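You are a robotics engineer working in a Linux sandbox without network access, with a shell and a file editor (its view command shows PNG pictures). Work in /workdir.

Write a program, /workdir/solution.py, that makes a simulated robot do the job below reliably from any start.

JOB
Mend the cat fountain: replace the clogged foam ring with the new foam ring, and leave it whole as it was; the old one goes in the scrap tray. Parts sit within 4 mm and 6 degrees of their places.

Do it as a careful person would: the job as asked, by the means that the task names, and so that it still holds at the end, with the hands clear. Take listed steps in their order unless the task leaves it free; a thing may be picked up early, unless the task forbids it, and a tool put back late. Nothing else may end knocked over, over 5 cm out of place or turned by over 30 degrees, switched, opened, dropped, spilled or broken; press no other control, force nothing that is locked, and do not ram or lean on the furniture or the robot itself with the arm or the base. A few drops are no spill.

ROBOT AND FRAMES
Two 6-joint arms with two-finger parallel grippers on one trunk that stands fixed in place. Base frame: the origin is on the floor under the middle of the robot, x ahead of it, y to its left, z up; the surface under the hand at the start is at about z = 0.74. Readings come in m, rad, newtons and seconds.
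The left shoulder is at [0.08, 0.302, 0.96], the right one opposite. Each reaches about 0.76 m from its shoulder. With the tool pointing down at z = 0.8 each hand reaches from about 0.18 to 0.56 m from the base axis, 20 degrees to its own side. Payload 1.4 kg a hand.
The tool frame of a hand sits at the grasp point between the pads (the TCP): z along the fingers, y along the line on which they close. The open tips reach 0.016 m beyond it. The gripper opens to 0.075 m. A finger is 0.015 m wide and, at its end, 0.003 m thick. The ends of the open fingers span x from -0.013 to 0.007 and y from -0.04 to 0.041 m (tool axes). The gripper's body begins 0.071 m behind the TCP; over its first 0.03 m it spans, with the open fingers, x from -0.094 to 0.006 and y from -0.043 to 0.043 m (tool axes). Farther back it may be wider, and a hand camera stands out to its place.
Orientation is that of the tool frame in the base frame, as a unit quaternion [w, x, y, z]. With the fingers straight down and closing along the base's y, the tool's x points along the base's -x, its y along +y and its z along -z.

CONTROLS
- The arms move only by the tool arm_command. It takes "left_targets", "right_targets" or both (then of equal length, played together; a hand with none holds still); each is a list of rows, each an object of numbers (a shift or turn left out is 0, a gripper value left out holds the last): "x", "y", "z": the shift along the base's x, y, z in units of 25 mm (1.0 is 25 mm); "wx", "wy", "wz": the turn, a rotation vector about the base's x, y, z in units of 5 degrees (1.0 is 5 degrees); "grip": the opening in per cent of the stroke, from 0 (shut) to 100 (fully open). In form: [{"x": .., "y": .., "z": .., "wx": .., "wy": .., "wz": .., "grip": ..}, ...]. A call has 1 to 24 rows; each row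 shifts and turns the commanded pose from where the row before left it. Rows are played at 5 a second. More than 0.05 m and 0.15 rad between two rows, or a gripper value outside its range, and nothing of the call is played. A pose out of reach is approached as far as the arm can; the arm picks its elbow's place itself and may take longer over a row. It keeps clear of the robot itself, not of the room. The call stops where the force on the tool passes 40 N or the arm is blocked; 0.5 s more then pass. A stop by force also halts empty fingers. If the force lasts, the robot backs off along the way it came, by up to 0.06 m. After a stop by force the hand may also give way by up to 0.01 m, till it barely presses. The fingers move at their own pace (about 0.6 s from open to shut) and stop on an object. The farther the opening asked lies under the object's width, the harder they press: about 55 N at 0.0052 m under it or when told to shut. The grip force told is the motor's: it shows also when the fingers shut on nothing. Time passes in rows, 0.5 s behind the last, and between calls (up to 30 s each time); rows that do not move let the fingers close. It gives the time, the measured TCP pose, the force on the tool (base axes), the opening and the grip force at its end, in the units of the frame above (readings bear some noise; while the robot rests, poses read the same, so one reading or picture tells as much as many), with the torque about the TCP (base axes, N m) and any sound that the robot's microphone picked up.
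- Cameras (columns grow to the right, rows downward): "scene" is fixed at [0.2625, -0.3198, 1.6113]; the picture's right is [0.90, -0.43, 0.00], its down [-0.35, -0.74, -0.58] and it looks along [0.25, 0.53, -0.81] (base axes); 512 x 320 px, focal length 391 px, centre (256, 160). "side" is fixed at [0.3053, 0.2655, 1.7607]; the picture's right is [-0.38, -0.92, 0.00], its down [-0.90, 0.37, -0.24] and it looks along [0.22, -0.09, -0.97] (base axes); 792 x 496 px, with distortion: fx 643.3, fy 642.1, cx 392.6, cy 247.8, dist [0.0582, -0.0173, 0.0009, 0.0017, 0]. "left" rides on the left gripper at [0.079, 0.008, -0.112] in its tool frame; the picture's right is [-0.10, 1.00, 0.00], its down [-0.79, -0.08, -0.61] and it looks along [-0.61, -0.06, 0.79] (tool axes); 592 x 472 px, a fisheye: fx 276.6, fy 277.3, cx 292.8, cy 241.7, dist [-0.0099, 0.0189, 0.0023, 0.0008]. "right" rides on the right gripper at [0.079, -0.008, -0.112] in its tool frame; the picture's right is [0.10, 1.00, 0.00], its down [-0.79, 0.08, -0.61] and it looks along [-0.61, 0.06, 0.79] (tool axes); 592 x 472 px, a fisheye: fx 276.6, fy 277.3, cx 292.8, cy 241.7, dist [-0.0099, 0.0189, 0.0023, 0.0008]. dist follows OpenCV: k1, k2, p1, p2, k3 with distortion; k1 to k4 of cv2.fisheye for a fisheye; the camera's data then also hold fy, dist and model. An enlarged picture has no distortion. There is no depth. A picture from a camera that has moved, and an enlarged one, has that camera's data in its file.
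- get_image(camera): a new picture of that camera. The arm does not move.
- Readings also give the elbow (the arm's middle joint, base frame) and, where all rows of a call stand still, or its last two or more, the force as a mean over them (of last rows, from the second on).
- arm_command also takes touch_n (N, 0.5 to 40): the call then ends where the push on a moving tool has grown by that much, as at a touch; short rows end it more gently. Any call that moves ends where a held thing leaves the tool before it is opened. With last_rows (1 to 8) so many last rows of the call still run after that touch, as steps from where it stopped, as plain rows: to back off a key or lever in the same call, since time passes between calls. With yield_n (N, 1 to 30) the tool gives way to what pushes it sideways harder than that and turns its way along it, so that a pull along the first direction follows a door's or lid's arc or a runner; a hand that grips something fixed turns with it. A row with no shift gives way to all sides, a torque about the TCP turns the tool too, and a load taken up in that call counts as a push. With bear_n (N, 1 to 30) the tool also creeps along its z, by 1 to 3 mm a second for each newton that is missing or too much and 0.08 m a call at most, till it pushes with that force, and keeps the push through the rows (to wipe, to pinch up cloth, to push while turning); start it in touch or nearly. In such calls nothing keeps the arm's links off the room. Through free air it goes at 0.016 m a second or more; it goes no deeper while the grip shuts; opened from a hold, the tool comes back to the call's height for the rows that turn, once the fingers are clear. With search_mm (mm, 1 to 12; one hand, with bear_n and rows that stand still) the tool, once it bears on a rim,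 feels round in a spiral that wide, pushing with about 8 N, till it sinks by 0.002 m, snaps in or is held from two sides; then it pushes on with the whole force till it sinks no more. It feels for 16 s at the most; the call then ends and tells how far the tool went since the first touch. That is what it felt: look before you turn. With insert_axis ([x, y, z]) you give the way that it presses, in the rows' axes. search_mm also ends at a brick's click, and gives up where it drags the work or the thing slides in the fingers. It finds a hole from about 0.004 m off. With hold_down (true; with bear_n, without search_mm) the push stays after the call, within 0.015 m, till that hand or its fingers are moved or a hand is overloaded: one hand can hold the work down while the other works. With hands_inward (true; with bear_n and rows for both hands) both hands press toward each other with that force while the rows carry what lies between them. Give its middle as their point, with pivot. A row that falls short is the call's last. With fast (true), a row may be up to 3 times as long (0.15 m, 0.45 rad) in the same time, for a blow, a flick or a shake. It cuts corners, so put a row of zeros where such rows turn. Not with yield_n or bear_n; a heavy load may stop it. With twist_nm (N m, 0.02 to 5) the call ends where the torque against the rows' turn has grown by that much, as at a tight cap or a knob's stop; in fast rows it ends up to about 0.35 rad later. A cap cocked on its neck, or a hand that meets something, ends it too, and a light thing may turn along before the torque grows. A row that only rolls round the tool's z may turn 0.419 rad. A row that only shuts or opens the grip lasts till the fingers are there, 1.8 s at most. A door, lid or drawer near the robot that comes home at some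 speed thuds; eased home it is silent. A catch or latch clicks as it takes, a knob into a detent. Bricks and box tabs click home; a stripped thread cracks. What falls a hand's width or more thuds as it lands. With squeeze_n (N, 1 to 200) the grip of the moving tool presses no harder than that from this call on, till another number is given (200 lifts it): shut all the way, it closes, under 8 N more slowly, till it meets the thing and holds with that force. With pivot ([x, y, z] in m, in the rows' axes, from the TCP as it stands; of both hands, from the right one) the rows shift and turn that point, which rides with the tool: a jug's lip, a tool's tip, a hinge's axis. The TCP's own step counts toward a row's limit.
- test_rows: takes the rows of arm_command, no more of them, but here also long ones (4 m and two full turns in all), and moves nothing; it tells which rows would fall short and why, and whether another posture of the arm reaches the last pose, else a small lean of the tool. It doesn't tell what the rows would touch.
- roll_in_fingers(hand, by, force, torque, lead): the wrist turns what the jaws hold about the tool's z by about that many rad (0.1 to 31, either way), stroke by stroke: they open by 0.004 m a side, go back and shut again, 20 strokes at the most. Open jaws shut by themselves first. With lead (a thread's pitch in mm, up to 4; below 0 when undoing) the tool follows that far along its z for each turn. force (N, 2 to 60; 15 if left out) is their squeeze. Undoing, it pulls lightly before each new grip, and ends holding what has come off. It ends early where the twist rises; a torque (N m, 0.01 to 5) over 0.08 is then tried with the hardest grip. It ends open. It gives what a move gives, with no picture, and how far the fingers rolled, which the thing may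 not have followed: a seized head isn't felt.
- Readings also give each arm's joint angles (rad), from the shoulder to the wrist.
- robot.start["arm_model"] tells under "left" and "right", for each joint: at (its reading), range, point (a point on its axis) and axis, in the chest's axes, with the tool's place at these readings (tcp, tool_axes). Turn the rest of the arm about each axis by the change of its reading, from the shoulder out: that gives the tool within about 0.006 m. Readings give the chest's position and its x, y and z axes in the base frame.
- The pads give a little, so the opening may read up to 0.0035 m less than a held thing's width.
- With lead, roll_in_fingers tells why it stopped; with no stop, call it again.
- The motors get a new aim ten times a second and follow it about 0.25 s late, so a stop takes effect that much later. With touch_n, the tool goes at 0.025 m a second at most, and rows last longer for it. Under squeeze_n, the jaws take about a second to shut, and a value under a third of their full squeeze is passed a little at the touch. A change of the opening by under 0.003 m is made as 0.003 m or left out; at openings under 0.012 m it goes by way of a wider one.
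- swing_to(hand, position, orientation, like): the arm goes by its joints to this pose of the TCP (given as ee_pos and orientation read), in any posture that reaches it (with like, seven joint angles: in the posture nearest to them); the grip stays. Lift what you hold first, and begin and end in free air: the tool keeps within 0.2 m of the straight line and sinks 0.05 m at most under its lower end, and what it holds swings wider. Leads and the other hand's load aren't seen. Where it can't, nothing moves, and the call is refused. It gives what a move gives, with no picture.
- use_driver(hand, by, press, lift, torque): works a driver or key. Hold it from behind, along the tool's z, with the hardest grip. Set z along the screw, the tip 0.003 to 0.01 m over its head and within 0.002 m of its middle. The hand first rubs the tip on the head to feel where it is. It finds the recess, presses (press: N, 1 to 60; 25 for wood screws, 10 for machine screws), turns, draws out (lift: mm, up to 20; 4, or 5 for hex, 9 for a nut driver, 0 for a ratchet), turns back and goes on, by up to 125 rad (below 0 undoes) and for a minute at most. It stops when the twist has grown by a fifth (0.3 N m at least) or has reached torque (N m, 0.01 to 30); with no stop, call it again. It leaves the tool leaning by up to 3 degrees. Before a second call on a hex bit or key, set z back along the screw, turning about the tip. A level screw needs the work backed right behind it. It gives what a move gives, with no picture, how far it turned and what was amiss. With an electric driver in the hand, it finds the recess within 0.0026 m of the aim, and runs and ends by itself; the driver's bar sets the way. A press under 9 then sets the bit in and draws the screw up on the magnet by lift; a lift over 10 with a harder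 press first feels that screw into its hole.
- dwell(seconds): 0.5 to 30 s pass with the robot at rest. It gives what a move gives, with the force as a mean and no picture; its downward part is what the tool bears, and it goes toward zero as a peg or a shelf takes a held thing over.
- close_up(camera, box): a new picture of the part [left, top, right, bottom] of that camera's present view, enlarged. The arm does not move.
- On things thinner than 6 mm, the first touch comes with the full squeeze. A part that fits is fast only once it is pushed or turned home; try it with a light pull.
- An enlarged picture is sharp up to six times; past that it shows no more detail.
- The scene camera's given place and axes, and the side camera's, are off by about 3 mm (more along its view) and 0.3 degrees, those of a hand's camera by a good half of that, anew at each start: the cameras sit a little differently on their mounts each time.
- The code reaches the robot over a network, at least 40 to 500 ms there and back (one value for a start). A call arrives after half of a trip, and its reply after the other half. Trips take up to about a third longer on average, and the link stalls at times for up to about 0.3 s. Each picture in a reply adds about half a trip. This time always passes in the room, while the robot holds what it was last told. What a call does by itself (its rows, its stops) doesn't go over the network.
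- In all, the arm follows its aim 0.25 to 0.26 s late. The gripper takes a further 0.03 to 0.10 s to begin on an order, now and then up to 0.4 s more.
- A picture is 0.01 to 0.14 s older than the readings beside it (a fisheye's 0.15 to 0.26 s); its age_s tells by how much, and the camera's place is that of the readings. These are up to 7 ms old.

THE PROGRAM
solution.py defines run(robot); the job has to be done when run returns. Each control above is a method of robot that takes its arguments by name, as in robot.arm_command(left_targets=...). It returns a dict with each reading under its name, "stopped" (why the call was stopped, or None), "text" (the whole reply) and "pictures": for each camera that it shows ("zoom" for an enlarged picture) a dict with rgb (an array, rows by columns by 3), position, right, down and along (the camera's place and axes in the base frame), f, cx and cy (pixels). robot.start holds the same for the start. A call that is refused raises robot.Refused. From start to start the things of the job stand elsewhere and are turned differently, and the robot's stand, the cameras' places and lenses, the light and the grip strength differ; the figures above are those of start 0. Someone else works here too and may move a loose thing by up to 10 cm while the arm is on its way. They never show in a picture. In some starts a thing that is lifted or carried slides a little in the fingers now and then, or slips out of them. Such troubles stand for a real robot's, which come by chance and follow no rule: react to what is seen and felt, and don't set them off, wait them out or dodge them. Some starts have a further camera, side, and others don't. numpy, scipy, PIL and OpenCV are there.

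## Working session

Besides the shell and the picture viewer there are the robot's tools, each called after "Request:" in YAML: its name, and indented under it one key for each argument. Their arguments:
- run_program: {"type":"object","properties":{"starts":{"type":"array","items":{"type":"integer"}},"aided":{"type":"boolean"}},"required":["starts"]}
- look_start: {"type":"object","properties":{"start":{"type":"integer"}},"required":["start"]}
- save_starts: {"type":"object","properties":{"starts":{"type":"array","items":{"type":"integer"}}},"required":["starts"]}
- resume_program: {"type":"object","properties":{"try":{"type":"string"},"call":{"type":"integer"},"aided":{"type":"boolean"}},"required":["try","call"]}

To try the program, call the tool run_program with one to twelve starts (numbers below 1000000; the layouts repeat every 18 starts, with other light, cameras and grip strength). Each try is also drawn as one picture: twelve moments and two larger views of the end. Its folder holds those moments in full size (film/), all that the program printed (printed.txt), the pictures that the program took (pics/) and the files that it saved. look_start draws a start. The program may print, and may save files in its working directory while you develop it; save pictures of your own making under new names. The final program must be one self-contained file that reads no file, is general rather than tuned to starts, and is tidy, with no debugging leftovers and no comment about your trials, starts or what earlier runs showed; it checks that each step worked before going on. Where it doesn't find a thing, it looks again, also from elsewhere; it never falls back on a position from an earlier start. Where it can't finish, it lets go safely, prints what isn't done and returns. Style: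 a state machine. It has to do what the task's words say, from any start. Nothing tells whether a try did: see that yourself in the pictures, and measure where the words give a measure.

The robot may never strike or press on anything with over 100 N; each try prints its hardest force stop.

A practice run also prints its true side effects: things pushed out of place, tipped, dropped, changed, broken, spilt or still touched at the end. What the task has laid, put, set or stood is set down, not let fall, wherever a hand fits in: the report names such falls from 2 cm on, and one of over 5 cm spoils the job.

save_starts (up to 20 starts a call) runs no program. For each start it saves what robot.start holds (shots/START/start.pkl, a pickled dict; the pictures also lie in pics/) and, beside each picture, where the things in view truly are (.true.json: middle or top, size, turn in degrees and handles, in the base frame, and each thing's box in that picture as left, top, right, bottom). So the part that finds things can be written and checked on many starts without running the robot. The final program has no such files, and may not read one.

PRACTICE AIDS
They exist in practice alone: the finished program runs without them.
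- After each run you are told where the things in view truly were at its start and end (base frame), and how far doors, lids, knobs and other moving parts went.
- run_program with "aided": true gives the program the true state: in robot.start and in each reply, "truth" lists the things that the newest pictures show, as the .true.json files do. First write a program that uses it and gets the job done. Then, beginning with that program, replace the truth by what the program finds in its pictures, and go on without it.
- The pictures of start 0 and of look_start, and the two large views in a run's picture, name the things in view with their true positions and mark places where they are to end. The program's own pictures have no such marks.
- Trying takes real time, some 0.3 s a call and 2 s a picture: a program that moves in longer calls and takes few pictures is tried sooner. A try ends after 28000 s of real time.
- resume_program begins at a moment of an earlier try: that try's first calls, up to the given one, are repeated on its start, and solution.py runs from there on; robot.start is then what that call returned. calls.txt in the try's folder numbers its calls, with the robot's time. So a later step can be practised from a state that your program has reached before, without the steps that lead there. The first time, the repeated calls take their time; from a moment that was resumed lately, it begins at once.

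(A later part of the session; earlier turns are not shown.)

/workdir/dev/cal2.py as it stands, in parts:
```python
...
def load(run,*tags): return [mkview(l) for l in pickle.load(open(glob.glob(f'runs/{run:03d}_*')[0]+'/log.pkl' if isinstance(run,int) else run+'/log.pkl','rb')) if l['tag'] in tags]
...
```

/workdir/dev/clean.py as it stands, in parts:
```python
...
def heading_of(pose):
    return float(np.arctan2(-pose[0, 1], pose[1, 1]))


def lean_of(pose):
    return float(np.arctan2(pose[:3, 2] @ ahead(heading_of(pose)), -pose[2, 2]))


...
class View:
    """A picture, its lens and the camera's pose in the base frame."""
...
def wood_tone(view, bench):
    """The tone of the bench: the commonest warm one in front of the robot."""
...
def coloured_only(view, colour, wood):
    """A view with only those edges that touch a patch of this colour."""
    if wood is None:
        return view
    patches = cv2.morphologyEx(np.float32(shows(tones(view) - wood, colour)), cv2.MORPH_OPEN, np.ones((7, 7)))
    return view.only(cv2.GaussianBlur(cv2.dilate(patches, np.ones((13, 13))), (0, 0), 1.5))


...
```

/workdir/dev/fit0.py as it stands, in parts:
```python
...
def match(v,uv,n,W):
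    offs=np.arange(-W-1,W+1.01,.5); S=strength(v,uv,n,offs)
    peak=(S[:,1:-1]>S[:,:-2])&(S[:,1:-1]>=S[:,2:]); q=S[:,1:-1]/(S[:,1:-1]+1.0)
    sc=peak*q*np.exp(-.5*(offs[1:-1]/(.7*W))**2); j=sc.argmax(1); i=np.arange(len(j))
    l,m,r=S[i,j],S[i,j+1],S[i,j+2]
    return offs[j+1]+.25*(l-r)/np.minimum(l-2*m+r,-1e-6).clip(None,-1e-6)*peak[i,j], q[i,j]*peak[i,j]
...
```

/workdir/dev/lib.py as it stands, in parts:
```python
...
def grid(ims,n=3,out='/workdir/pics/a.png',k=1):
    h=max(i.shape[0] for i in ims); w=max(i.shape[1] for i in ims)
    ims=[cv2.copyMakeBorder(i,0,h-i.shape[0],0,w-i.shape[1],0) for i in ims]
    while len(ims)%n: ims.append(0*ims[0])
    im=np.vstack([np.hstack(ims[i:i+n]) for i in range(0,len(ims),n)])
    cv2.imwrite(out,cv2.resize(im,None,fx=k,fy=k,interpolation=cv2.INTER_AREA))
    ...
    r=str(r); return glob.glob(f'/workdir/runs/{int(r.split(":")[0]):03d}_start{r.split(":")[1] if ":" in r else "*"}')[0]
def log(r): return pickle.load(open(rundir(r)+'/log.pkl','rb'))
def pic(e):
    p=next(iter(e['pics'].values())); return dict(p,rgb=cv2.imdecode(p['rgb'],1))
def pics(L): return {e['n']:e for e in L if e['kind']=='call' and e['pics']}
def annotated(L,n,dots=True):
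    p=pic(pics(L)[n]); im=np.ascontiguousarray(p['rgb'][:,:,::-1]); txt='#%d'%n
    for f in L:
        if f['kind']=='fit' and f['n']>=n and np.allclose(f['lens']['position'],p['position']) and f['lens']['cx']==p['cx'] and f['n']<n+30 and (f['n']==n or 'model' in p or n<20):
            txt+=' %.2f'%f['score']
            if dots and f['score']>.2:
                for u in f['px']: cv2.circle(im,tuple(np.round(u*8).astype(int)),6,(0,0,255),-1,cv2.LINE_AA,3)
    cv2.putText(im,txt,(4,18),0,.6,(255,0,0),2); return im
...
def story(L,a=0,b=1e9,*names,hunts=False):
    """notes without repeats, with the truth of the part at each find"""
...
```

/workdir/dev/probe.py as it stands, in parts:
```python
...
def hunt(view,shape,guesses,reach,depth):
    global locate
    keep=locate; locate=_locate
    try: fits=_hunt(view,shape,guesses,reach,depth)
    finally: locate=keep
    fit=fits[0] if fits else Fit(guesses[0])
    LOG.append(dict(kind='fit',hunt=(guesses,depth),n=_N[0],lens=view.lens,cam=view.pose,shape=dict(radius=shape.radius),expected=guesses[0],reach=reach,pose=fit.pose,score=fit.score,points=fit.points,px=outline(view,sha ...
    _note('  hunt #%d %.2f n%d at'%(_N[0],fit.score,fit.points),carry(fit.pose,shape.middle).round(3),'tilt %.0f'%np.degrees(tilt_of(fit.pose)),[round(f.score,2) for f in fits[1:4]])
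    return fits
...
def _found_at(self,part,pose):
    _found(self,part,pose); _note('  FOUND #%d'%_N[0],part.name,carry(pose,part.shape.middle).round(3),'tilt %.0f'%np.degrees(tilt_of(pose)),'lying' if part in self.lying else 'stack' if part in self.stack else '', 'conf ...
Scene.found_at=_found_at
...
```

Request:
run_program:
  starts: [30,24,20,22]
  aided: true

```text
start 30: the program ran to its end; ended at 463 s after 324 calls; force stops 0; side effects: none; picture: runs/027_start30/film.png
truly, at the start (base frame, m): cat fountain bowl middle [0.469, 0.206, 0.789], turned -107.0 degrees; new foam ring middle [0.399, -0.014, 0.754], turned -69.0 degrees; fountain top middle [0.469, 0.206, 0.812], turned -107.0 degrees; daisy spout middle [0.469, 0.206, 0.839], turned -107.0 degrees; scrap top [0.696, -0.025, 0.744], turned -45.0 degrees; rain roof middle [0.074, 0.513, 0.758], turned 45.0 degrees; seed tube middle [0.127, 0.643, 0.79], turned 45.0 degrees
truly, at the end (base frame, m): cat fountain bowl middle [0.469, 0.206, 0.789], turned -107.0 degrees; new foam ring middle [0.437, 0.1, 0.754], turned -52.0 degrees; carbon filter middle [0.333, 0.094, 0.751], turned -152.0 degrees; fountain top middle [0.477, 0.417, 0.75], turned -8.0 degrees; daisy spout middle [0.49, 0.045, 0.756], turned -145.0 degrees; clogged foam ring middle [0.583, 0.09, 0.754], turned -120.0 degrees; scrap top [0.696, -0.025, 0.744], turned -45.0 degrees; rain roof middle [0.074, 0.513, 0.758], turned 45.0 degrees
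#297 take new ring TROUBLE no way was found to move the new ring
#300 take new ring TROUBLE no way was found to move the new ring
Given up, because no way was found to move the new ring. Not done: fit the new ring, fit the filter, fit the top, fit the daisy, press the daisy home, scrap the clogged ring.

start 24: the program ran to its end; ended at 755 s after 583 calls; force stops 0; side effects: none; picture: runs/027_start24/film.png
truly, at the start (base frame, m): cat fountain bowl middle [0.48, 0.386, 0.789], turned -94.0 degrees; new foam ring middle [0.39, 0.134, 0.754], turned 37.0 degrees; fountain top middle [0.48, 0.386, 0.812], turned -94.0 degrees; daisy spout middle [0.48, 0.386, 0.839], turned -94.0 degrees; scrap top [0.475, -0.01, 0.744], turned -90.0 degrees; label middle [0.429, -0.2, 0.815], turned -90.0 degrees; mailer left inner wall middle [0.39, -0.346, 0.741], turned to 0.0 degrees (shut 90.0, open 0.0); label feeder middle [0.466, -0.2, 0.777], turned -90.0 degrees; mailer left wall top middle [0.39, -0.385, 0.741], turned to -0.0 degrees (shut 90.0, open 0.0); mailer left outer wall middle [0.39, -0.425, 0.741], turned to 0.0 degrees (shut 90.0, open 0.0); mailer left back ear middle [0.487, -0.437, 0.741], turned to 0.0 degrees (shut 90.0, open 0.0); mailer left front ear middle [0.293, -0.437, 0.741], turned to -0.0 degrees (shut 90.0, open 0.0); mailer left lid wing middle [0.585, -0.446, 0.741], turned to 0.0 degrees (shut 90.0, open 0.0); mailer middle [0.39, -0.56, 0.741], turned -90.0 degrees; mailer back wall middle [0.488, -0.56, 0.741], turned to -0.0 degrees (shut 90.0, open 0.0); mailer front wall middle [0.292, -0.56, 0.741], turned to 0.0 degrees (shut 90.0, open 0.0)
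truly, at the end (base frame, m): cat fountain bowl middle [0.479, 0.387, 0.789], turned -94.0 degrees; new foam ring middle [0.478, 0.387, 0.76], turned 78.0 degrees; carbon filter middle [0.479, 0.388, 0.787], turned -98.0 degrees; fountain top middle [0.479, 0.387, 0.812], turned -43.0 degrees; daisy spout middle [0.479, 0.387, 0.839], turned -138.0 degrees; clogged foam ring middle [0.479, -0.016, 0.758], turned -137.0 degrees; scrap top [0.475, -0.01, 0.744], turned -90.0 degrees; mailer left front ear middle [0.293, -0.437, 0.741], turned to -0.0 degrees (shut 90.0, open 0.0); mailer left inner wall middle [0.39, -0.346, 0.741], turned to 0.0 degrees (shut 90.0, open 0.0); mailer left wall top middle [0.39, -0.385, 0.741], turned to -0.0 degrees (shut 90.0, open 0.0); mailer left outer wall middle [0.39, -0.425, 0.741], turned to 0.0 degrees (shut 90.0, open 0.0); label middle [0.429, -0.2, 0.815], turned -90.0 degrees; mailer front wall middle [0.292, -0.56, 0.741], turned to 0.0 degrees (shut 90.0, open 0.0); mailer middle [0.39, -0.56, 0.741], turned -90.0 degrees; label feeder middle [0.466, -0.2, 0.777], turned -90.0 degrees; mailer left back ear middle [0.487, -0.437, 0.741], turned to 0.0 degrees (shut 90.0, open 0.0)
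truly, parts that move: mailer left inner wall turns from 90 (shut) to 0 (open) degrees: 0 at the start, 0 to 0 on the way, 0 at the end; mailer left wall top turns from 90 (shut) to 0 (open) degrees: -0 at the start, -0 to -0 on the way, -0 at the end; mailer left outer wall turns from 90 (shut) to 0 (open) degrees: 0 at the start, 0 to 0 on the way, 0 at the end; mailer left back ear turns from 90 (shut) to 0 (open) degrees: 0 at the start, 0 to 0 on the way, 0 at the end; mailer left front ear turns from 90 (shut) to 0 (open) degrees: -0 at the start, -0 to -0 on the way, -0 at the end; mailer left lid wing turns from 90 (shut) to 0 (open) degrees: 0 at the start, 0 to 0 on the way, 0 at the end; mailer back wall turns from 90 (shut) to 0 (open) degrees: -0 at the start, -0 to -0 on the way, -0 at the end; mailer front wall turns from 90 (shut) to 0 (open) degrees: 0 at the start, 0 to 0 on the way, 0 at the end
The fountain is mended and the clogged ring is in the scrap tray.

start 20: the program ran to its end; ended at 781 s after 726 calls; force stops 0; side effects: none; picture: runs/027_start20/film.png
truly, at the start (base frame, m): cat fountain bowl middle [0.39, 0.286, 0.789], turned -46.0 degrees; new foam ring middle [0.588, 0.2, 0.754], turned -70.0 degrees; fountain top middle [0.39, 0.286, 0.812], turned -46.0 degrees; daisy spout middle [0.39, 0.286, 0.839], turned -46.0 degrees; scrap top [0.525, -0.01, 0.744], turned -90.0 degrees; label middle [0.479, -0.2, 0.815], turned -90.0 degrees; scrap tray middle [0.525, -0.01, 0.752], turned -90.0 degrees; label feeder middle [0.516, -0.2, 0.777], turned -90.0 degrees
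truly, at the end (base frame, m): cat fountain bowl middle [0.39, 0.286, 0.789], turned -46.0 degrees; fountain top middle [0.389, 0.286, 0.812], turned -44.0 degrees; daisy spout middle [0.39, 0.286, 0.839], turned -45.0 degrees; clogged foam ring middle [0.533, -0.016, 0.758], turned -77.0 degrees; scrap top [0.525, -0.01, 0.744], turned -90.0 degrees; mailer left front ear middle [0.343, -0.437, 0.741], turned to -0.0 degrees (shut 90.0, open 0.0); mailer left wall top middle [0.44, -0.385, 0.741], turned to -0.0 degrees (shut 90.0, open 0.0); mailer left inner wall middle [0.44, -0.346, 0.741], turned to 0.0 degrees (shut 90.0, open 0.0); mailer front wall middle [0.342, -0.56, 0.741], turned to 0.0 degrees (shut 90.0, open 0.0); mailer left outer wall middle [0.44, -0.425, 0.741], turned to 0.0 degrees (shut 90.0, open 0.0); label middle [0.479, -0.2, 0.815], turned -90.0 degrees; mailer middle [0.44, -0.56, 0.741], turned -90.0 degrees; label feeder middle [0.516, -0.2, 0.777], turned -90.0 degrees; mailer left back ear middle [0.537, -0.437, 0.741], turned to 0.0 degrees (shut 90.0, open 0.0); mailer right front ear middle [0.343, -0.683, 0.741], turned to -0.0 degrees (shut 90.0, open 0.0)
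truly, parts that move: mailer left front ear turns from 90 (shut) to 0 (open) degrees: -0 at the start, -0 to -0 on the way, -0 at the end; mailer left wall top turns from 90 (shut) to 0 (open) degrees: -0 at the start, -0 to -0 on the way, -0 at the end; mailer left inner wall turns from 90 (shut) to 0 (open) degrees: 0 at the start, 0 to 0 on the way, 0 at the end; mailer front wall turns from 90 (shut) to 0 (open) degrees: 0 at the start, 0 to 0 on the way, 0 at the end; mailer left outer wall turns from 90 (shut) to 0 (open) degrees: 0 at the start, 0 to 0 on the way, 0 at the end; mailer left back ear turns from 90 (shut) to 0 (open) degrees: 0 at the start, 0 to 0 on the way, 0 at the end; mailer right front ear turns from 90 (shut) to 0 (open) degrees: -0 at the start, -0 to -0 on the way, -0 at the end
#91 take top TROUBLE  1 (left hand): the held thing left the tool; the commanded 
The fountain is mended and the clogged ring is in the scrap tray.

start 22: the program ran to its end; ended at 500 s after 255 calls; force stops 0; side effects: none; picture: runs/027_start22/film.png
truly, at the start (base frame, m): cat fountain bowl middle [0.544, 0.243, 0.789], turned -103.0 degrees; new foam ring middle [0.44, -0.009, 0.754], turned 20.0 degrees; fountain top middle [0.544, 0.243, 0.812], turned -103.0 degrees; daisy spout middle [0.544, 0.243, 0.839], turned -103.0 degrees; scrap top [0.625, 0.033, 0.744], turned 92.0 degrees; label middle [0.579, -0.3, 0.815], turned -90.0 degrees; scrap tray middle [0.625, 0.033, 0.752], turned 92.0 degrees
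truly, at the end (base frame, m): cat fountain bowl middle [0.544, 0.243, 0.789], turned -103.0 degrees; new foam ring middle [0.44, -0.009, 0.754], turned 20.0 degrees; fountain top middle [0.543, 0.243, 0.812], turned -102.0 degrees; daisy spout middle [0.379, 0.336, 0.758], turned 77.0 degrees; scrap top [0.625, 0.033, 0.744], turned 92.0 degrees; mailer left front ear middle [0.443, -0.537, 0.741], turned to -0.0 degrees (shut 90.0, open 0.0); label middle [0.579, -0.3, 0.815], turned -90.0 degrees; mailer left inner wall middle [0.54, -0.446, 0.741], turned to 0.0 degrees (shut 90.0, open 0.0); mailer left wall top middle [0.54, -0.485, 0.741], turned to -0.0 degrees (shut 90.0, open 0.0); mailer left outer wall middle [0.54, -0.525, 0.741], turned to 0.0 degrees (shut 90.0, open 0.0)
truly, parts that move: mailer left front ear turns from 90 (shut) to 0 (open) degrees: -0 at the start, -0 to -0 on the way, -0 at the end; mailer left inner wall turns from 90 (shut) to 0 (open) degrees: 0 at the start, 0 to 0 on the way, 0 at the end; mailer left wall top turns from 90 (shut) to 0 (open) degrees: -0 at the start, -0 to -0 on the way, -0 at the end; mailer left outer wall turns from 90 (shut) to 0 (open) degrees: 0 at the start, 0 to 0 on the way, 0 at the end; mailer front wall turns from 90 (shut) to 0 (open) degrees: 0 at the start, 0 to 0 on the way, 0 at the end; mailer right front ear turns from 90 (shut) to 0 (open) degrees: -0 at the start, -0 to -0 on the way, -0 at the end; mailer left back ear turns from 90 (shut) to 0 (open) degrees: 0 at the start, 0 to 0 on the way, 0 at the end
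Given up, because the daisy is not found. Not done: fit the new ring, fit the filter, fit the top, fit the daisy, press the daisy home, scrap the clogged ring.
```

```bash
cd /workdir && cat > /tmp/s.py <<'E'
exec(open('/workdir/dev/lib.py').read())
for r,k in (('27:30','new foam'),('27:22','daisy')):
    L=log(r); story(L,0,1e9,k,hunts=(r=='27:22')); print()
E
python3 /tmp/s.py | cut -c1-150
```

```text
survey daisy #0-15 t18 cpu15.9  
  #31  heard: pop 
take daisy #33-52 t86 cpu2.3 left l20 [0.475 0.045] 
take top #71-92 t134 cpu1.4 left l20 [0.39 0.56] 
DROP #94 top [-0.019  0.133  0.155] 
  FOUND #111 top [0.425 0.35  0.786] tilt 24 lying conf [np.float64(0.59), np.float64(0.59), np.float64(0.59), np.float64(0.59), n [([0.44, 0.35, 0.78
take top #111-139 t202 cpu1.4 left l20 [0.46 0.42] 
take filter #159-186 t258 cpu1.5 left l20 [0.32 0.09] 
  #187  heard: thud 
DROP #188 filter [-0.131 -0.122  0.071] 
  FOUND #209 filter [0.319 0.092 0.757] tilt 1  conf [np.float64(0.81), np.float64(0.8), np.float64(0.8), np.float64(0.8)] [([0.333, 0.094, 0.751], 0)
take clogged ring #209-234 t321 cpu2.9 left l20 [0.57 0.09] 
take new ring #254-272 t364 cpu1.3 left l20 [0.4557 0.2071] 
  #273  heard: thud 
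DROP #274 new ring [-0.023 -0.089  0.167] 
  FOUND #297 new ring [0.423 0.099 0.758] tilt 0  conf [np.float64(0.77), np.float64(0.77), np.float64(0.77), np.float64(0.77), np [([0.437, 0.1, 0.75
#297 take new ring TROUBLE no way was found to move the new ring 
take new ring #297-297 t424 cpu0.0 left l20 [0.4557 0.2071] 
#300 take new ring TROUBLE no way was found to move the new ring 
take new ring #300-300 t434 cpu0.0 left l20 [0.4557 0.2071] 
#301 take new ring TROUBLE no way was found to move the new ring 
take new ring #301-301 t435 cpu0.0 left l20 [0.4557 0.2071] 
#302 take new ring TROUBLE no way was found to move the new ring 
take new ring #302-302 t436 cpu0.0 left l20 [0.4557 0.2071] 
#303 take new ring TROUBLE no way was found to move the new ring 
take new ring #303-303 t437 cpu0.0 left l20 [0.4557 0.2071] 
#304 take new ring TROUBLE no way was found to move the new ring 
take new ring #304-304 t438 cpu0.0 left l20 [0.4557 0.2071] 
#305 take new ring TROUBLE no way was found to move the new ring 
take new ring #305-305 t439 cpu0.1 left l20 [0.4557 0.2071] 
#306 take new ring TROUBLE no way was found to move the new ring 
take new ring #306-306 t440 cpu0.0 left l20 [0.4557 0.2071] 
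#307 take new ring TROUBLE no way was found to move the new ring 
take new ring #307-307 t441 cpu0.1 left l20 [0.4557 0.2071] 
#308 take new ring TROUBLE no way was found to move the new ring 
take new ring #308-308 t442 cpu0.0 left l20 [0.4557 0.2071] 
#309 take new ring TROUBLE no way was found to move the new ring 
take new ring #309-309 t444 cpu0.1 left l20 [0.4557 0.2071] 
#310 take new ring TROUBLE no way was found to move the new ring 
take new ring #310-310 t445 cpu0.0 left l20 [0.4557 0.2071] 
#311 take new ring TROUBLE no way was found to move the new ring 
take new ring #311-311 t446 cpu0.1 left l20 [0.4557 0.2071] 
#312 take new ring TROUBLE no way was found to move the new ring 
take new ring #312-312 t447 cpu0.0 left l20 [0.4557 0.2071] 
#313 take new ring TROUBLE no way was found to move the new ring 
take new ring #313-313 t448 cpu0.0 left l20 [0.4557 0.2071] 
#314 take new ring TROUBLE no way was found to move the new ring 
take new ring #314-314 t449 cpu0.0 left l20 [0.4557 0.2071] 
#315 take new ring TROUBLE no way was found to move the new ring 
take new ring #315-315 t450 cpu0.0 left l20 [0.4557 0.2071] 
#316 take new ring TROUBLE no way was found to move the new ring 
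take new ring #316-316 t451 cpu0.0 left l20 [0.4557 0.2071] 
#317 take new ring TROUBLE no way was found to move the new ring 
take new ring #317-317 t452 cpu0.0 left l20 [0.4557 0.2071] 
#318 take new ring TROUBLE no way was found to move the new ring 
take new ring #318-318 t453 cpu0.0 left l20 [0.4557 0.2071] 
#319 take new ring TROUBLE no way was found to move the new ring 
take new ring #319-319 t454 cpu0.0 left l20 [0.4557 0.2071] 
#320 take new ring TROUBLE no way was found to move the new ring 
take new ring #320-320 t455 cpu0.0 left l20 [0.4557 0.2071] 
#321 take new ring TROUBLE no way was found to move the new ring 
take new ring #321-321 t456 cpu0.0 left l20 [0.4557 0.2071] 
#322 take new ring TROUBLE no way was found to move the new ring 
take new ring #322-322 t458 cpu0.0 left l20 [0.4557 0.2071] 
give_up new ring #322-324 t462 cpu0.0  

survey daisy #0-15 t17 cpu15.9  
  #32  heard: pop 
take daisy #34-54 t84 cpu2.3 left l20 [0.38 0.28] 
DROP #56 daisy [-0.033  0.006  0.15 ] 
  hunt #70 0.46 n130 at [0.476 0.271 0.831] tilt 178 [np.float64(0.32), np.float64(0.35), np.float64(0.27)] [([0.48, 0.272, 0.822], 173)]
  hunt #73 0.32 n147 at [0.475 0.261 0.838] tilt 177 [np.float64(0.29), np.float64(0.34), np.float64(0.28)] [([0.48, 0.272, 0.822], 173)]
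  hunt #76 0.15 n189 at [0.327 0.295 0.745] tilt 54 [np.float64(0.13), np.float64(0.11), np.float64(0.11)] [([0.48, 0.272, 0.822], 173)]
  hunt #80 0.15 n186 at [0.319 0.06  0.752] tilt 55 [np.float64(0.14), np.float64(0.14), np.float64(0.11)] [([0.48, 0.272, 0.822], 173)]
  hunt #84 0.10 n194 at [0.305 0.094 0.737] tilt 65 [np.float64(0.08), np.float64(0.09), np.float64(0.08)] [([0.48, 0.272, 0.822], 173)]
  hunt #87 0.18 n152 at [0.325 0.347 0.751] tilt 61 [np.float64(0.15), np.float64(0.13), np.float64(0.12)] [([0.48, 0.272, 0.822], 173)]
  FOUND #87 daisy [0.479 0.272 0.826] tilt 173 lying conf [np.float64(0.49), np.float64(0.4), np.float64(0.36), np.float64(0.16)] [([0.48, 0.272, 0.82
take daisy #87-114 t196 cpu2.4 left l140 [0.3811 0.3335] 
  hunt #148 0.26 n192 at [0.374 0.337 0.751] tilt 61 [np.float64(0.25), np.float64(0.15), np.float64(0.14)] [([0.379, 0.336, 0.758], 54)]
  hunt #151 0.11 n174 at [0.462 0.306 0.758] tilt 51 [np.float64(0.08), np.float64(0.07), np.float64(0.07)] [([0.379, 0.336, 0.758], 54)]
  hunt #154 0.16 n188 at [0.322 0.275 0.749] tilt 53 [np.float64(0.16), np.float64(0.13), np.float64(0.13)] [([0.379, 0.336, 0.758], 54)]
  hunt #158 0.17 n191 at [0.303 0.059 0.76 ] tilt 55 [np.float64(0.14), np.float64(0.13), np.float64(0.12)] [([0.379, 0.336, 0.758], 54)]
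  hunt #162 0.44 n37 at [0.559 0.308 0.8  ] tilt 81 [np.float64(0.28), np.float64(0.35), np.float64(0.32)] [([0.379, 0.336, 0.758], 54)]
  hunt #165 0.59 n18 at [0.508 0.299 0.794] tilt 95 [np.float64(0.39), np.float64(0.36), np.float64(0.33)] [([0.379, 0.336, 0.758], 54)]
  hunt #180 0.29 n187 at [0.375 0.336 0.751] tilt 60 [np.float64(0.25), np.float64(0.13), np.float64(0.12)] [([0.379, 0.336, 0.758], 54)]
  hunt #184 0.12 n195 at [0.303 0.054 0.771] tilt 52 [np.float64(0.12), np.float64(0.12), np.float64(0.12)] [([0.379, 0.336, 0.758], 54)]
  hunt #188 0.14 n178 at [0.309 0.297 0.743] tilt 60 [np.float64(0.14), np.float64(0.13), np.float64(0.13)] [([0.379, 0.336, 0.758], 54)]
  hunt #191 0.28 n56 at [0.553 0.185 0.808] tilt 81 [np.float64(0.28), np.float64(0.28), np.float64(0.24)] [([0.379, 0.336, 0.758], 54)]
  hunt #194 0.36 n32 at [0.502 0.297 0.8  ] tilt 84 [np.float64(0.3), np.float64(0.27), np.float64(0.27)] [([0.379, 0.336, 0.758], 54)]
  hunt #211 0.24 n192 at [0.374 0.33  0.752] tilt 60 [np.float64(0.23), np.float64(0.16), np.float64(0.14)] [([0.379, 0.336, 0.758], 54)]
  hunt #214 0.16 n196 at [0.327 0.293 0.745] tilt 54 [np.float64(0.14), np.float64(0.12), np.float64(0.11)] [([0.379, 0.336, 0.758], 54)]
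  hunt #217 0.07 n182 at [0.311 0.135 0.76 ] tilt 46 [np.float64(0.06), np.float64(0.07), np.float64(0.06)] [([0.379, 0.336, 0.758], 54)]
  hunt #220 0.33 n52 at [0.544 0.18  0.808] tilt 75 [np.float64(0.33), np.float64(0.32), np.float64(0.3)] [([0.379, 0.336, 0.758], 54)]
  hunt #223 0.37 n35 at [0.503 0.297 0.801] tilt 84 [np.float64(0.3), np.float64(0.29), np.float64(0.26)] [([0.379, 0.336, 0.758], 54)]
  hunt #238 0.00 n0 at [0.39  0.335 0.755] tilt 0 [] [([0.379, 0.336, 0.758], 54)]
  hunt #241 0.18 n152 at [0.331 0.303 0.741] tilt 61 [np.float64(0.16), np.float64(0.11), np.float64(0.11)] [([0.379, 0.336, 0.758], 54)]
  hunt #244 0.13 n198 at [0.325 0.092 0.779] tilt 50 [np.float64(0.13), np.float64(0.11), np.float64(0.09)] [([0.379, 0.336, 0.758], 54)]
  hunt #247 0.08 n177 at [0.31  0.16  0.753] tilt 45 [np.float64(0.07), np.float64(0.07), np.float64(0.07)] [([0.379, 0.336, 0.758], 54)]
  hunt #250 0.32 n45 at [0.538 0.178 0.805] tilt 76 [np.float64(0.3), np.float64(0.33), np.float64(0.29)] [([0.379, 0.336, 0.758], 54)]
  hunt #253 0.29 n67 at [0.586 0.217 0.821] tilt 63 [np.float64(0.28), np.float64(0.27), np.float64(0.28)] [([0.379, 0.336, 0.758], 54)]
give_up top #253-255 t500 cpu0.0  
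```

```bash
cd /workdir && sed -i "s/\[round(f.score,2) for f in fits\[1:4\]\]/[round(float(f.score),2) for f in fits[1:4]]/; s/\[round(x,2) for x in sorted(_C)/[round(float(x),2) for x in sorted(_C)/" dev/probe.py && cat > /tmp/s.py <<'E'
exec(open('/workdir/dev/lib.py').read())
L=log('27:22'); ims=[annotated(L,n) for n in (148,180,238)]
for n in (148,180):
    v=coloured_only(View(pic(pics(L)[n])),'grey',wood_tone(View(L[-1]['start']['pictures']['left']),.74)); ims.append(np.uint8(v.rgb[:,:,::-1]*(.3+.7*v.mask[...,None])))
L=log('27:30'); ims.append(pic(pics(L)[[n for n in pics(L) if n<=297][-1]])['rgb'][:,:,::-1])
grid(ims,3,k=.7)
E
python3 /tmp/s.py
```

```text
(no output)
```

View /workdir/pics/a.png

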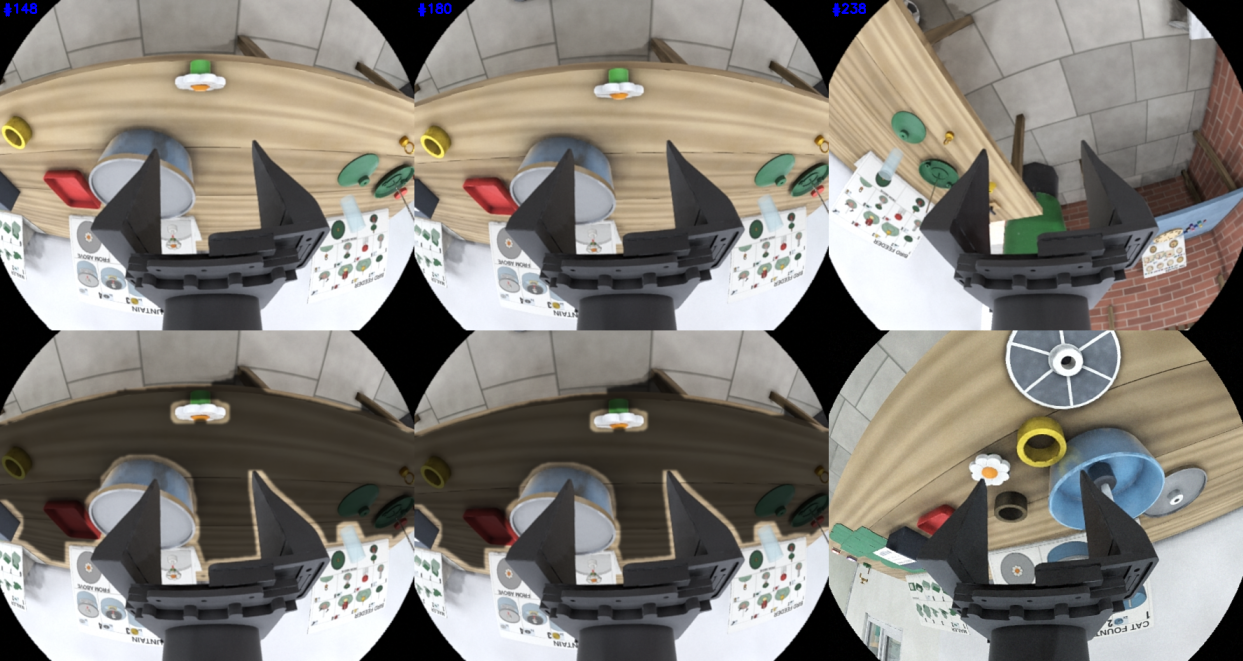

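```bash
cd /workdir && cat > /tmp/s.py <<'E'
exec(open('/workdir/dev/lib.py').read())
L=log('27:22')
for e in L:
    if e['kind']=='call' and 226<=e['n']<=241:
        r=e['r']; rows=e['args'].get('left_targets')
        print(e['n'],e['name'],len(rows) if rows else '',(sum(np.array([w.get(k,0) for k in ('x','y','z','wx','wy','wz')]) for w in rows)*[25,25,25,5,5,5]).round(0) if rows else '',e['pose']['left'][:3,3].round(3),np.degrees([heading_of(e['pose']['left']),lean_of(e['pose']['left'])]).round(0),r.get('left_joint angles',''),r['stopped'] or '')
        if e['n']==236: print(r['text'][:400])
E
python3 /tmp/s.py | cut -c1-250
```

```text
226 get_image   [0.388 0.112 0.999] [-29.  12.]  
227 get_image   [0.388 0.112 0.999] [-29.  12.]  
228 arm_command 10 [ 50. 222.   1.  -0.  -0.  34.] [0.438 0.33  1.01 ] [ 4. 13.] [-0.082, 0.403, 0.0, 1.211, 1.304, 1.553, -0.061] 
229 get_image   [0.438 0.33  1.01 ] [ 4. 13.]  
230 arm_command 10 [-88. 216.  -9.  -0.   1.  36.] [0.351 0.544 1.001] [40. 12.] [-0.702, 0.424, 0.0, 1.215, 1.302, 1.552, -0.052] 
231 get_image   [0.351 0.544 1.001] [40. 12.]  
232 arm_command 12 [-194.  123.   -1.    0.    0.   35.] [0.159 0.667 0.997] [75. 11.] [-1.311, 0.436, 0.0, 1.213, 1.302, 1.555, -0.056] 
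233 get_image   [0.159 0.667 0.997] [75. 11.]  
234 get_image   [0.159 0.667 0.997] [75. 11.]  
235 get_image   [0.159 0.667 0.997] [75. 11.]  
236 arm_command 23 [ 234. -334. -127.    0.    0.  -69.] [0.16  0.667 1.051] [75. 12.] [-1.307, 0.489, 0.0, 0.915, 1.529, 1.557, -0.052] 
clock: 450.4
left_ee_pos: [0.1594, 0.6692, 1.0488]
left_orientation: [0.086, -0.584, 0.805, 0.06]
left_ft_force: [-1.0, -5.4, -3.8]
left_moment: [0.03, -0.06, 0.08]
left_opening: 0.0745
left_gripper_force: 0.1
left_joint angles: [-1.307, 0.489, 0.0, 0.915, 1.529, 1.557, -0.052]
left_elbow: [0.0971, 0.4389, 1.1931]
left hand out of reach, approached as far as the arm can: row 2 (row 2: joint 4 at i
237 close_up   [0.16  0.667 1.051] [75. 12.]  
238 get_image   [0.16  0.667 1.051] [75. 12.]  
239 arm_command 18 [ 178. -389. -180.   -1.    1.  -79.] [0.33  0.281 0.867] [-4. 11.] [0.066, 0.11, 0.0, 2.164, 0.696, 1.553, -0.051] 
240 close_up   [0.33  0.281 0.867] [-4. 11.]  
241 get_image   [0.33  0.281 0.867] [-4. 11.]  
```

```bash
cd /workdir && cat > /tmp/s.py <<'E'
exec(open('/workdir/dev/lib.py').read())
import os
L=log('27:22')
e=[e for e in L if e['kind']=='call' and e['n']==236][0]; print(e['r']['text'][340:1200]); print([ {k:round(v,2) for k,v in w.items()} for w in e['args']['left_targets'][:5]])
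for d in sorted(glob.glob('runs/02[2567]*_start*')):
    L=pickle.load(open(d+'/log.pkl','rb')); st=''
    for e in L:
        if e['kind']=='note' and e['text'].startswith('STATE'): st=e['text'][6:]
        if e['kind']=='call' and 'out of reach' in e['r']['text']:
            t=e['r']['text']; print(d[5:],e['n'],st,t[t.index('out of reach')+48:][:110].replace('\n',' '))
E
python3 /tmp/s.py | cut -c1-450 | head -40
```

```text
approached as far as the arm can: row 2 (row 2: joint 4 at its end (1 is at the shoulder); short by 0.004 m and 0.0 rad)
right_ee_pos: [0.2277, -0.3541, 1.0066]
right_orientation: [0.273, -0.011, 0.962, 0.001]
right_ft_force: [0.6, -1.1, 1.8]
right_moment: [0.0, 0.03, -0.01]
right_opening: 0.075
right_gripper_force: 0.1
right_joint angles: [-0.433, -0.689, 0.0, 2.21, 1.114, 1.342, -0.394]
right_elbow: [-0.0739, -0.2379, 1.164]
left joints allow a turn about the tool's z of: [2.094, -2.094]
chest position: [-0.0001, -0.0001, 0.9602]
chest axes: [[1.0, 0.0, 0.0], [0.0, 1.0, 0.0], [0.0, 0.0, 1.0]]
[{'x': -0.01, 'y': -0.0, 'z': 1.07, 'wx': 0.01, 'wy': 0.01, 'wz': -0.0}, {'x': -0.01, 'y': -0.0, 'z': 1.07, 'wx': 0.01, 'wy': 0.01, 'wz': -0.0}, {'x': 0.67, 'y': -0.95, 'z': 0.0, 'wx': -0.0, 'wy': 0.0, 'wz': -0.98}, {'x': 0.67, 'y': -0.95, 'z': 0.0, 'wx': -0.0, 'wy': 0.0, 'wz': -0.98}, {'x': 0.67, 'y': -0.95, 'z': 0.0, 'wx': -0.0, 'wy': 0.0, 'wz': -0.98}]
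022_start12 178 recover clogged ring row 1 (row 1: the arm is stretched; short by 0.011 m and 0.0 rad) right_ee_pos: [0.219, -0.3601, 0.9983] right
022_start12 180 recover new ring row 1 (row 1: the arm is stretched; short by 0.006 m and 0.0 rad) right_ee_pos: [0.219, -0.3601, 0.9983] right
022_start12 183 recover new ring row 1 (row 1: the arm is stretched; short by 0.02 m and 0.035 rad) right_ee_pos: [0.219, -0.3601, 0.9983] righ
022_start12 185 recover new ring row 1 (row 1: the arm can't take that pose from this posture; short by 0.01 m and 0.017 rad) right_ee_pos: [0.
022_start12 186 recover new ring row 1 (row 1: the arm is stretched; short by 0.019 m and 0.035 rad) right_ee_pos: [0.219, -0.3601, 0.9982] rig
022_start12 188 recover new ring row 1 (row 1: the arm can't take that pose from this posture; short by 0.011 m and 0.017 rad) right_ee_pos: [0
022_start12 191 recover new ring row 1 (row 1: the arm can't take that pose from this posture; short by 0.015 m and 0.0 rad) right_ee_pos: [0.2
022_start12 193 recover new ring row 1 (row 1: the arm can't take that pose from this posture; short by 0.017 m and 0.052 rad) right_ee_pos: [0
022_start12 198 recover new ring row 1 (row 1: joint 4 at its end (1 is at the shoulder); short by 0.011 m and 0.017 rad) right_ee_pos: [0.219,
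022_start13 91 park top row 2 (row 2: the arm would meet the robot's body; short by 0.015 m and 0.017 rad) right_ee_pos: [0.2184, -0.3
022_start13 92 park top row 1 (row 1: the arm would meet the robot's body; short by 0.014 m and 0.017 rad) right_ee_pos: [0.2184, -0.3
022_start13 93 park top row 1 (row 1: the arm would meet the robot's body; short by 0.015 m and 0.017 rad) right_ee_pos: [0.2184, -0.3
022_start13 94 park top row 1 (row 1: the arm would meet the robot's body; short by 0.015 m and 0.017 rad) right_ee_pos: [0.2184, -0.3
022_start13 95 park top row 1 (row 1: the arm would meet the robot's body; short by 0.006 m and 0.017 rad) right_ee_pos: [0.2184, -0.3
022_start13 96 park top row 1 (row 1: the arm would meet the robot's body; short by 0.007 m and 0.017 rad) right_ee_pos: [0.2184, -0.3
022_start13 97 park top row 1 (row 1: the arm would meet the robot's body; short by 0.007 m and 0.017 rad) right_ee_pos: [0.2184, -0.3
022_start13 98 park top row 1 (row 1: the arm would meet the robot's body; short by 0.007 m and 0.017 rad) right_ee_pos: [0.2184, -0.3
022_start13 107 park top row 1 (row 1: the arm would meet the robot's body; short by 0.015 m and 0.017 rad) right_ee_pos: [0.2184, -0.3
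022_start13 108 park top row 1 (row 1: the arm would meet the robot's body; short by 0.014 m and 0.017 rad) right_ee_pos: [0.2184, -0.3
022_start13 109 park top row 1 (row 1: the arm would meet the robot's body; short by 0.013 m and 0.017 rad) right_ee_pos: [0.2184, -0.3
022_start13 110 park top row 1 (row 1: the arm would meet the robot's body; short by 0.015 m and 0.017 rad) right_ee_pos: [0.2184, -0.3
022_start13 111 park top row 1 (row 1: the arm would meet the robot's body; short by 0.005 m and 0.017 rad) right_ee_pos: [0.2184, -0.3
022_start13 112 park top row 1 (row 1: the arm would meet the robot's body; short by 0.007 m and 0.017 rad) right_ee_pos: [0.2184, -0.3
022_start13 113 park top row 1 (row 1: the arm would meet the robot's body; short by 0.007 m and 0.017 rad) right_ee_pos: [0.2184, -0.3
022_start13 114 park top row 1 (row 1: the arm would meet the robot's body; short by 0.006 m and 0.017 rad) right_ee_pos: [0.2184, -0.3
022_start13 123 park top row 1 (row 1: the arm would meet the robot's body; short by 0.014 m and 0.017 rad) right_ee_pos: [0.2184, -0.3
022_start13 124 park top row 1 (row 1: the arm would meet the robot's body; short by 0.015 m and 0.0 rad) right_ee_pos: [0.2184, -0.359
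```

```bash
cd /workdir && cat > /tmp/s.py <<'E'
exec(open('/workdir/dev/lib.py').read())
import os,re,collections
C=collections.Counter()
for d in sorted(glob.glob('runs/02[567]*_start*')):
    L=pickle.load(open(d+'/log.pkl','rb')); st=''
    for e in L:
        if e['kind']=='note' and e['text'].startswith('STATE'): st=e['text'][6:]
        if e['kind']=='call' and 'out of reach' in e['r']['text']:
            t=e['r']['text']; rows=e['args'].get('left_targets') or e['args'].get('right_targets'); print(d[5:],e['n'],st,len(rows),t[t.index('out of reach')+48:].split('\n')[0][:110])
        if e['kind']=='call':
            for l in e['r']['text'].splitlines():
                if not re.match(r'(left|right)_|clock|chest|truth',l): C[re.sub(r'[-\d.]+','#',l)[:70]]+=1
for k,v in C.most_common(14): print(v,k)
E
python3 /tmp/s.py | cut -c1-250 | tail -40
```

```text
026_start12 419 search new ring 17 row 9 (row 9: joint 4 at its end (1 is at the shoulder); short by 0.024 m and 0.087 rad)
026_start12 462 search new ring 17 row 10 (row 10: joint 4 at its end (1 is at the shoulder); short by 0.024 m and 0.087 rad)
026_start12 479 search new ring 17 row 10 (row 10: joint 4 at its end (1 is at the shoulder); short by 0.017 m and 0.07 rad)
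026_start12 535 search new ring 17 row 10 (row 10: joint 4 at its end (1 is at the shoulder); short by 0.026 m and 0.105 rad)
026_start12 571 search new ring 17 row 10 (row 10: joint 4 at its end (1 is at the shoulder); short by 0.021 m and 0.07 rad)
026_start12 608 search new ring 17 row 10 (row 10: joint 4 at its end (1 is at the shoulder); short by 0.025 m and 0.105 rad)
026_start12 625 search new ring 17 row 9 (row 9: joint 4 at its end (1 is at the shoulder); short by 0.013 m and 0.052 rad)
026_start9 752 press clogged ring 13 row 12 (row 12: the arm can't take that pose from this posture; short by 0.013 m and 0.035 rad)
026_start9 1205 press clogged ring 13 row 12 (row 12: the arm can't take that pose from this posture; short by 0.013 m and 0.017 rad)
027_start22 236 search top 23 row 2 (row 2: joint 4 at its end (1 is at the shoulder); short by 0.004 m and 0.0 rad)
5264 left joints allow a turn about the tool's z of: [#, #]
1213 # times; it has an f, cx and cy of its own
1028 taken
491 stops so far: #
241 right joints allow a turn about the tool's z of: [#, #]
14 stopped in row # (left hand): the held thing left the tool; the comman
13 heard: pop
13 stopped in row # (left hand): the arm was blocked (hand on something o
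8 heard: snap
8 heard: thud
7 stops so far: #, the hardest at # N
7 right hand out of reach, approached as far as the arm can: row # (row 
3 left hand out of reach, approached as far as the arm can: row # (row #
1 stopped in row # (left hand): the force on the tool passed its limit a
```

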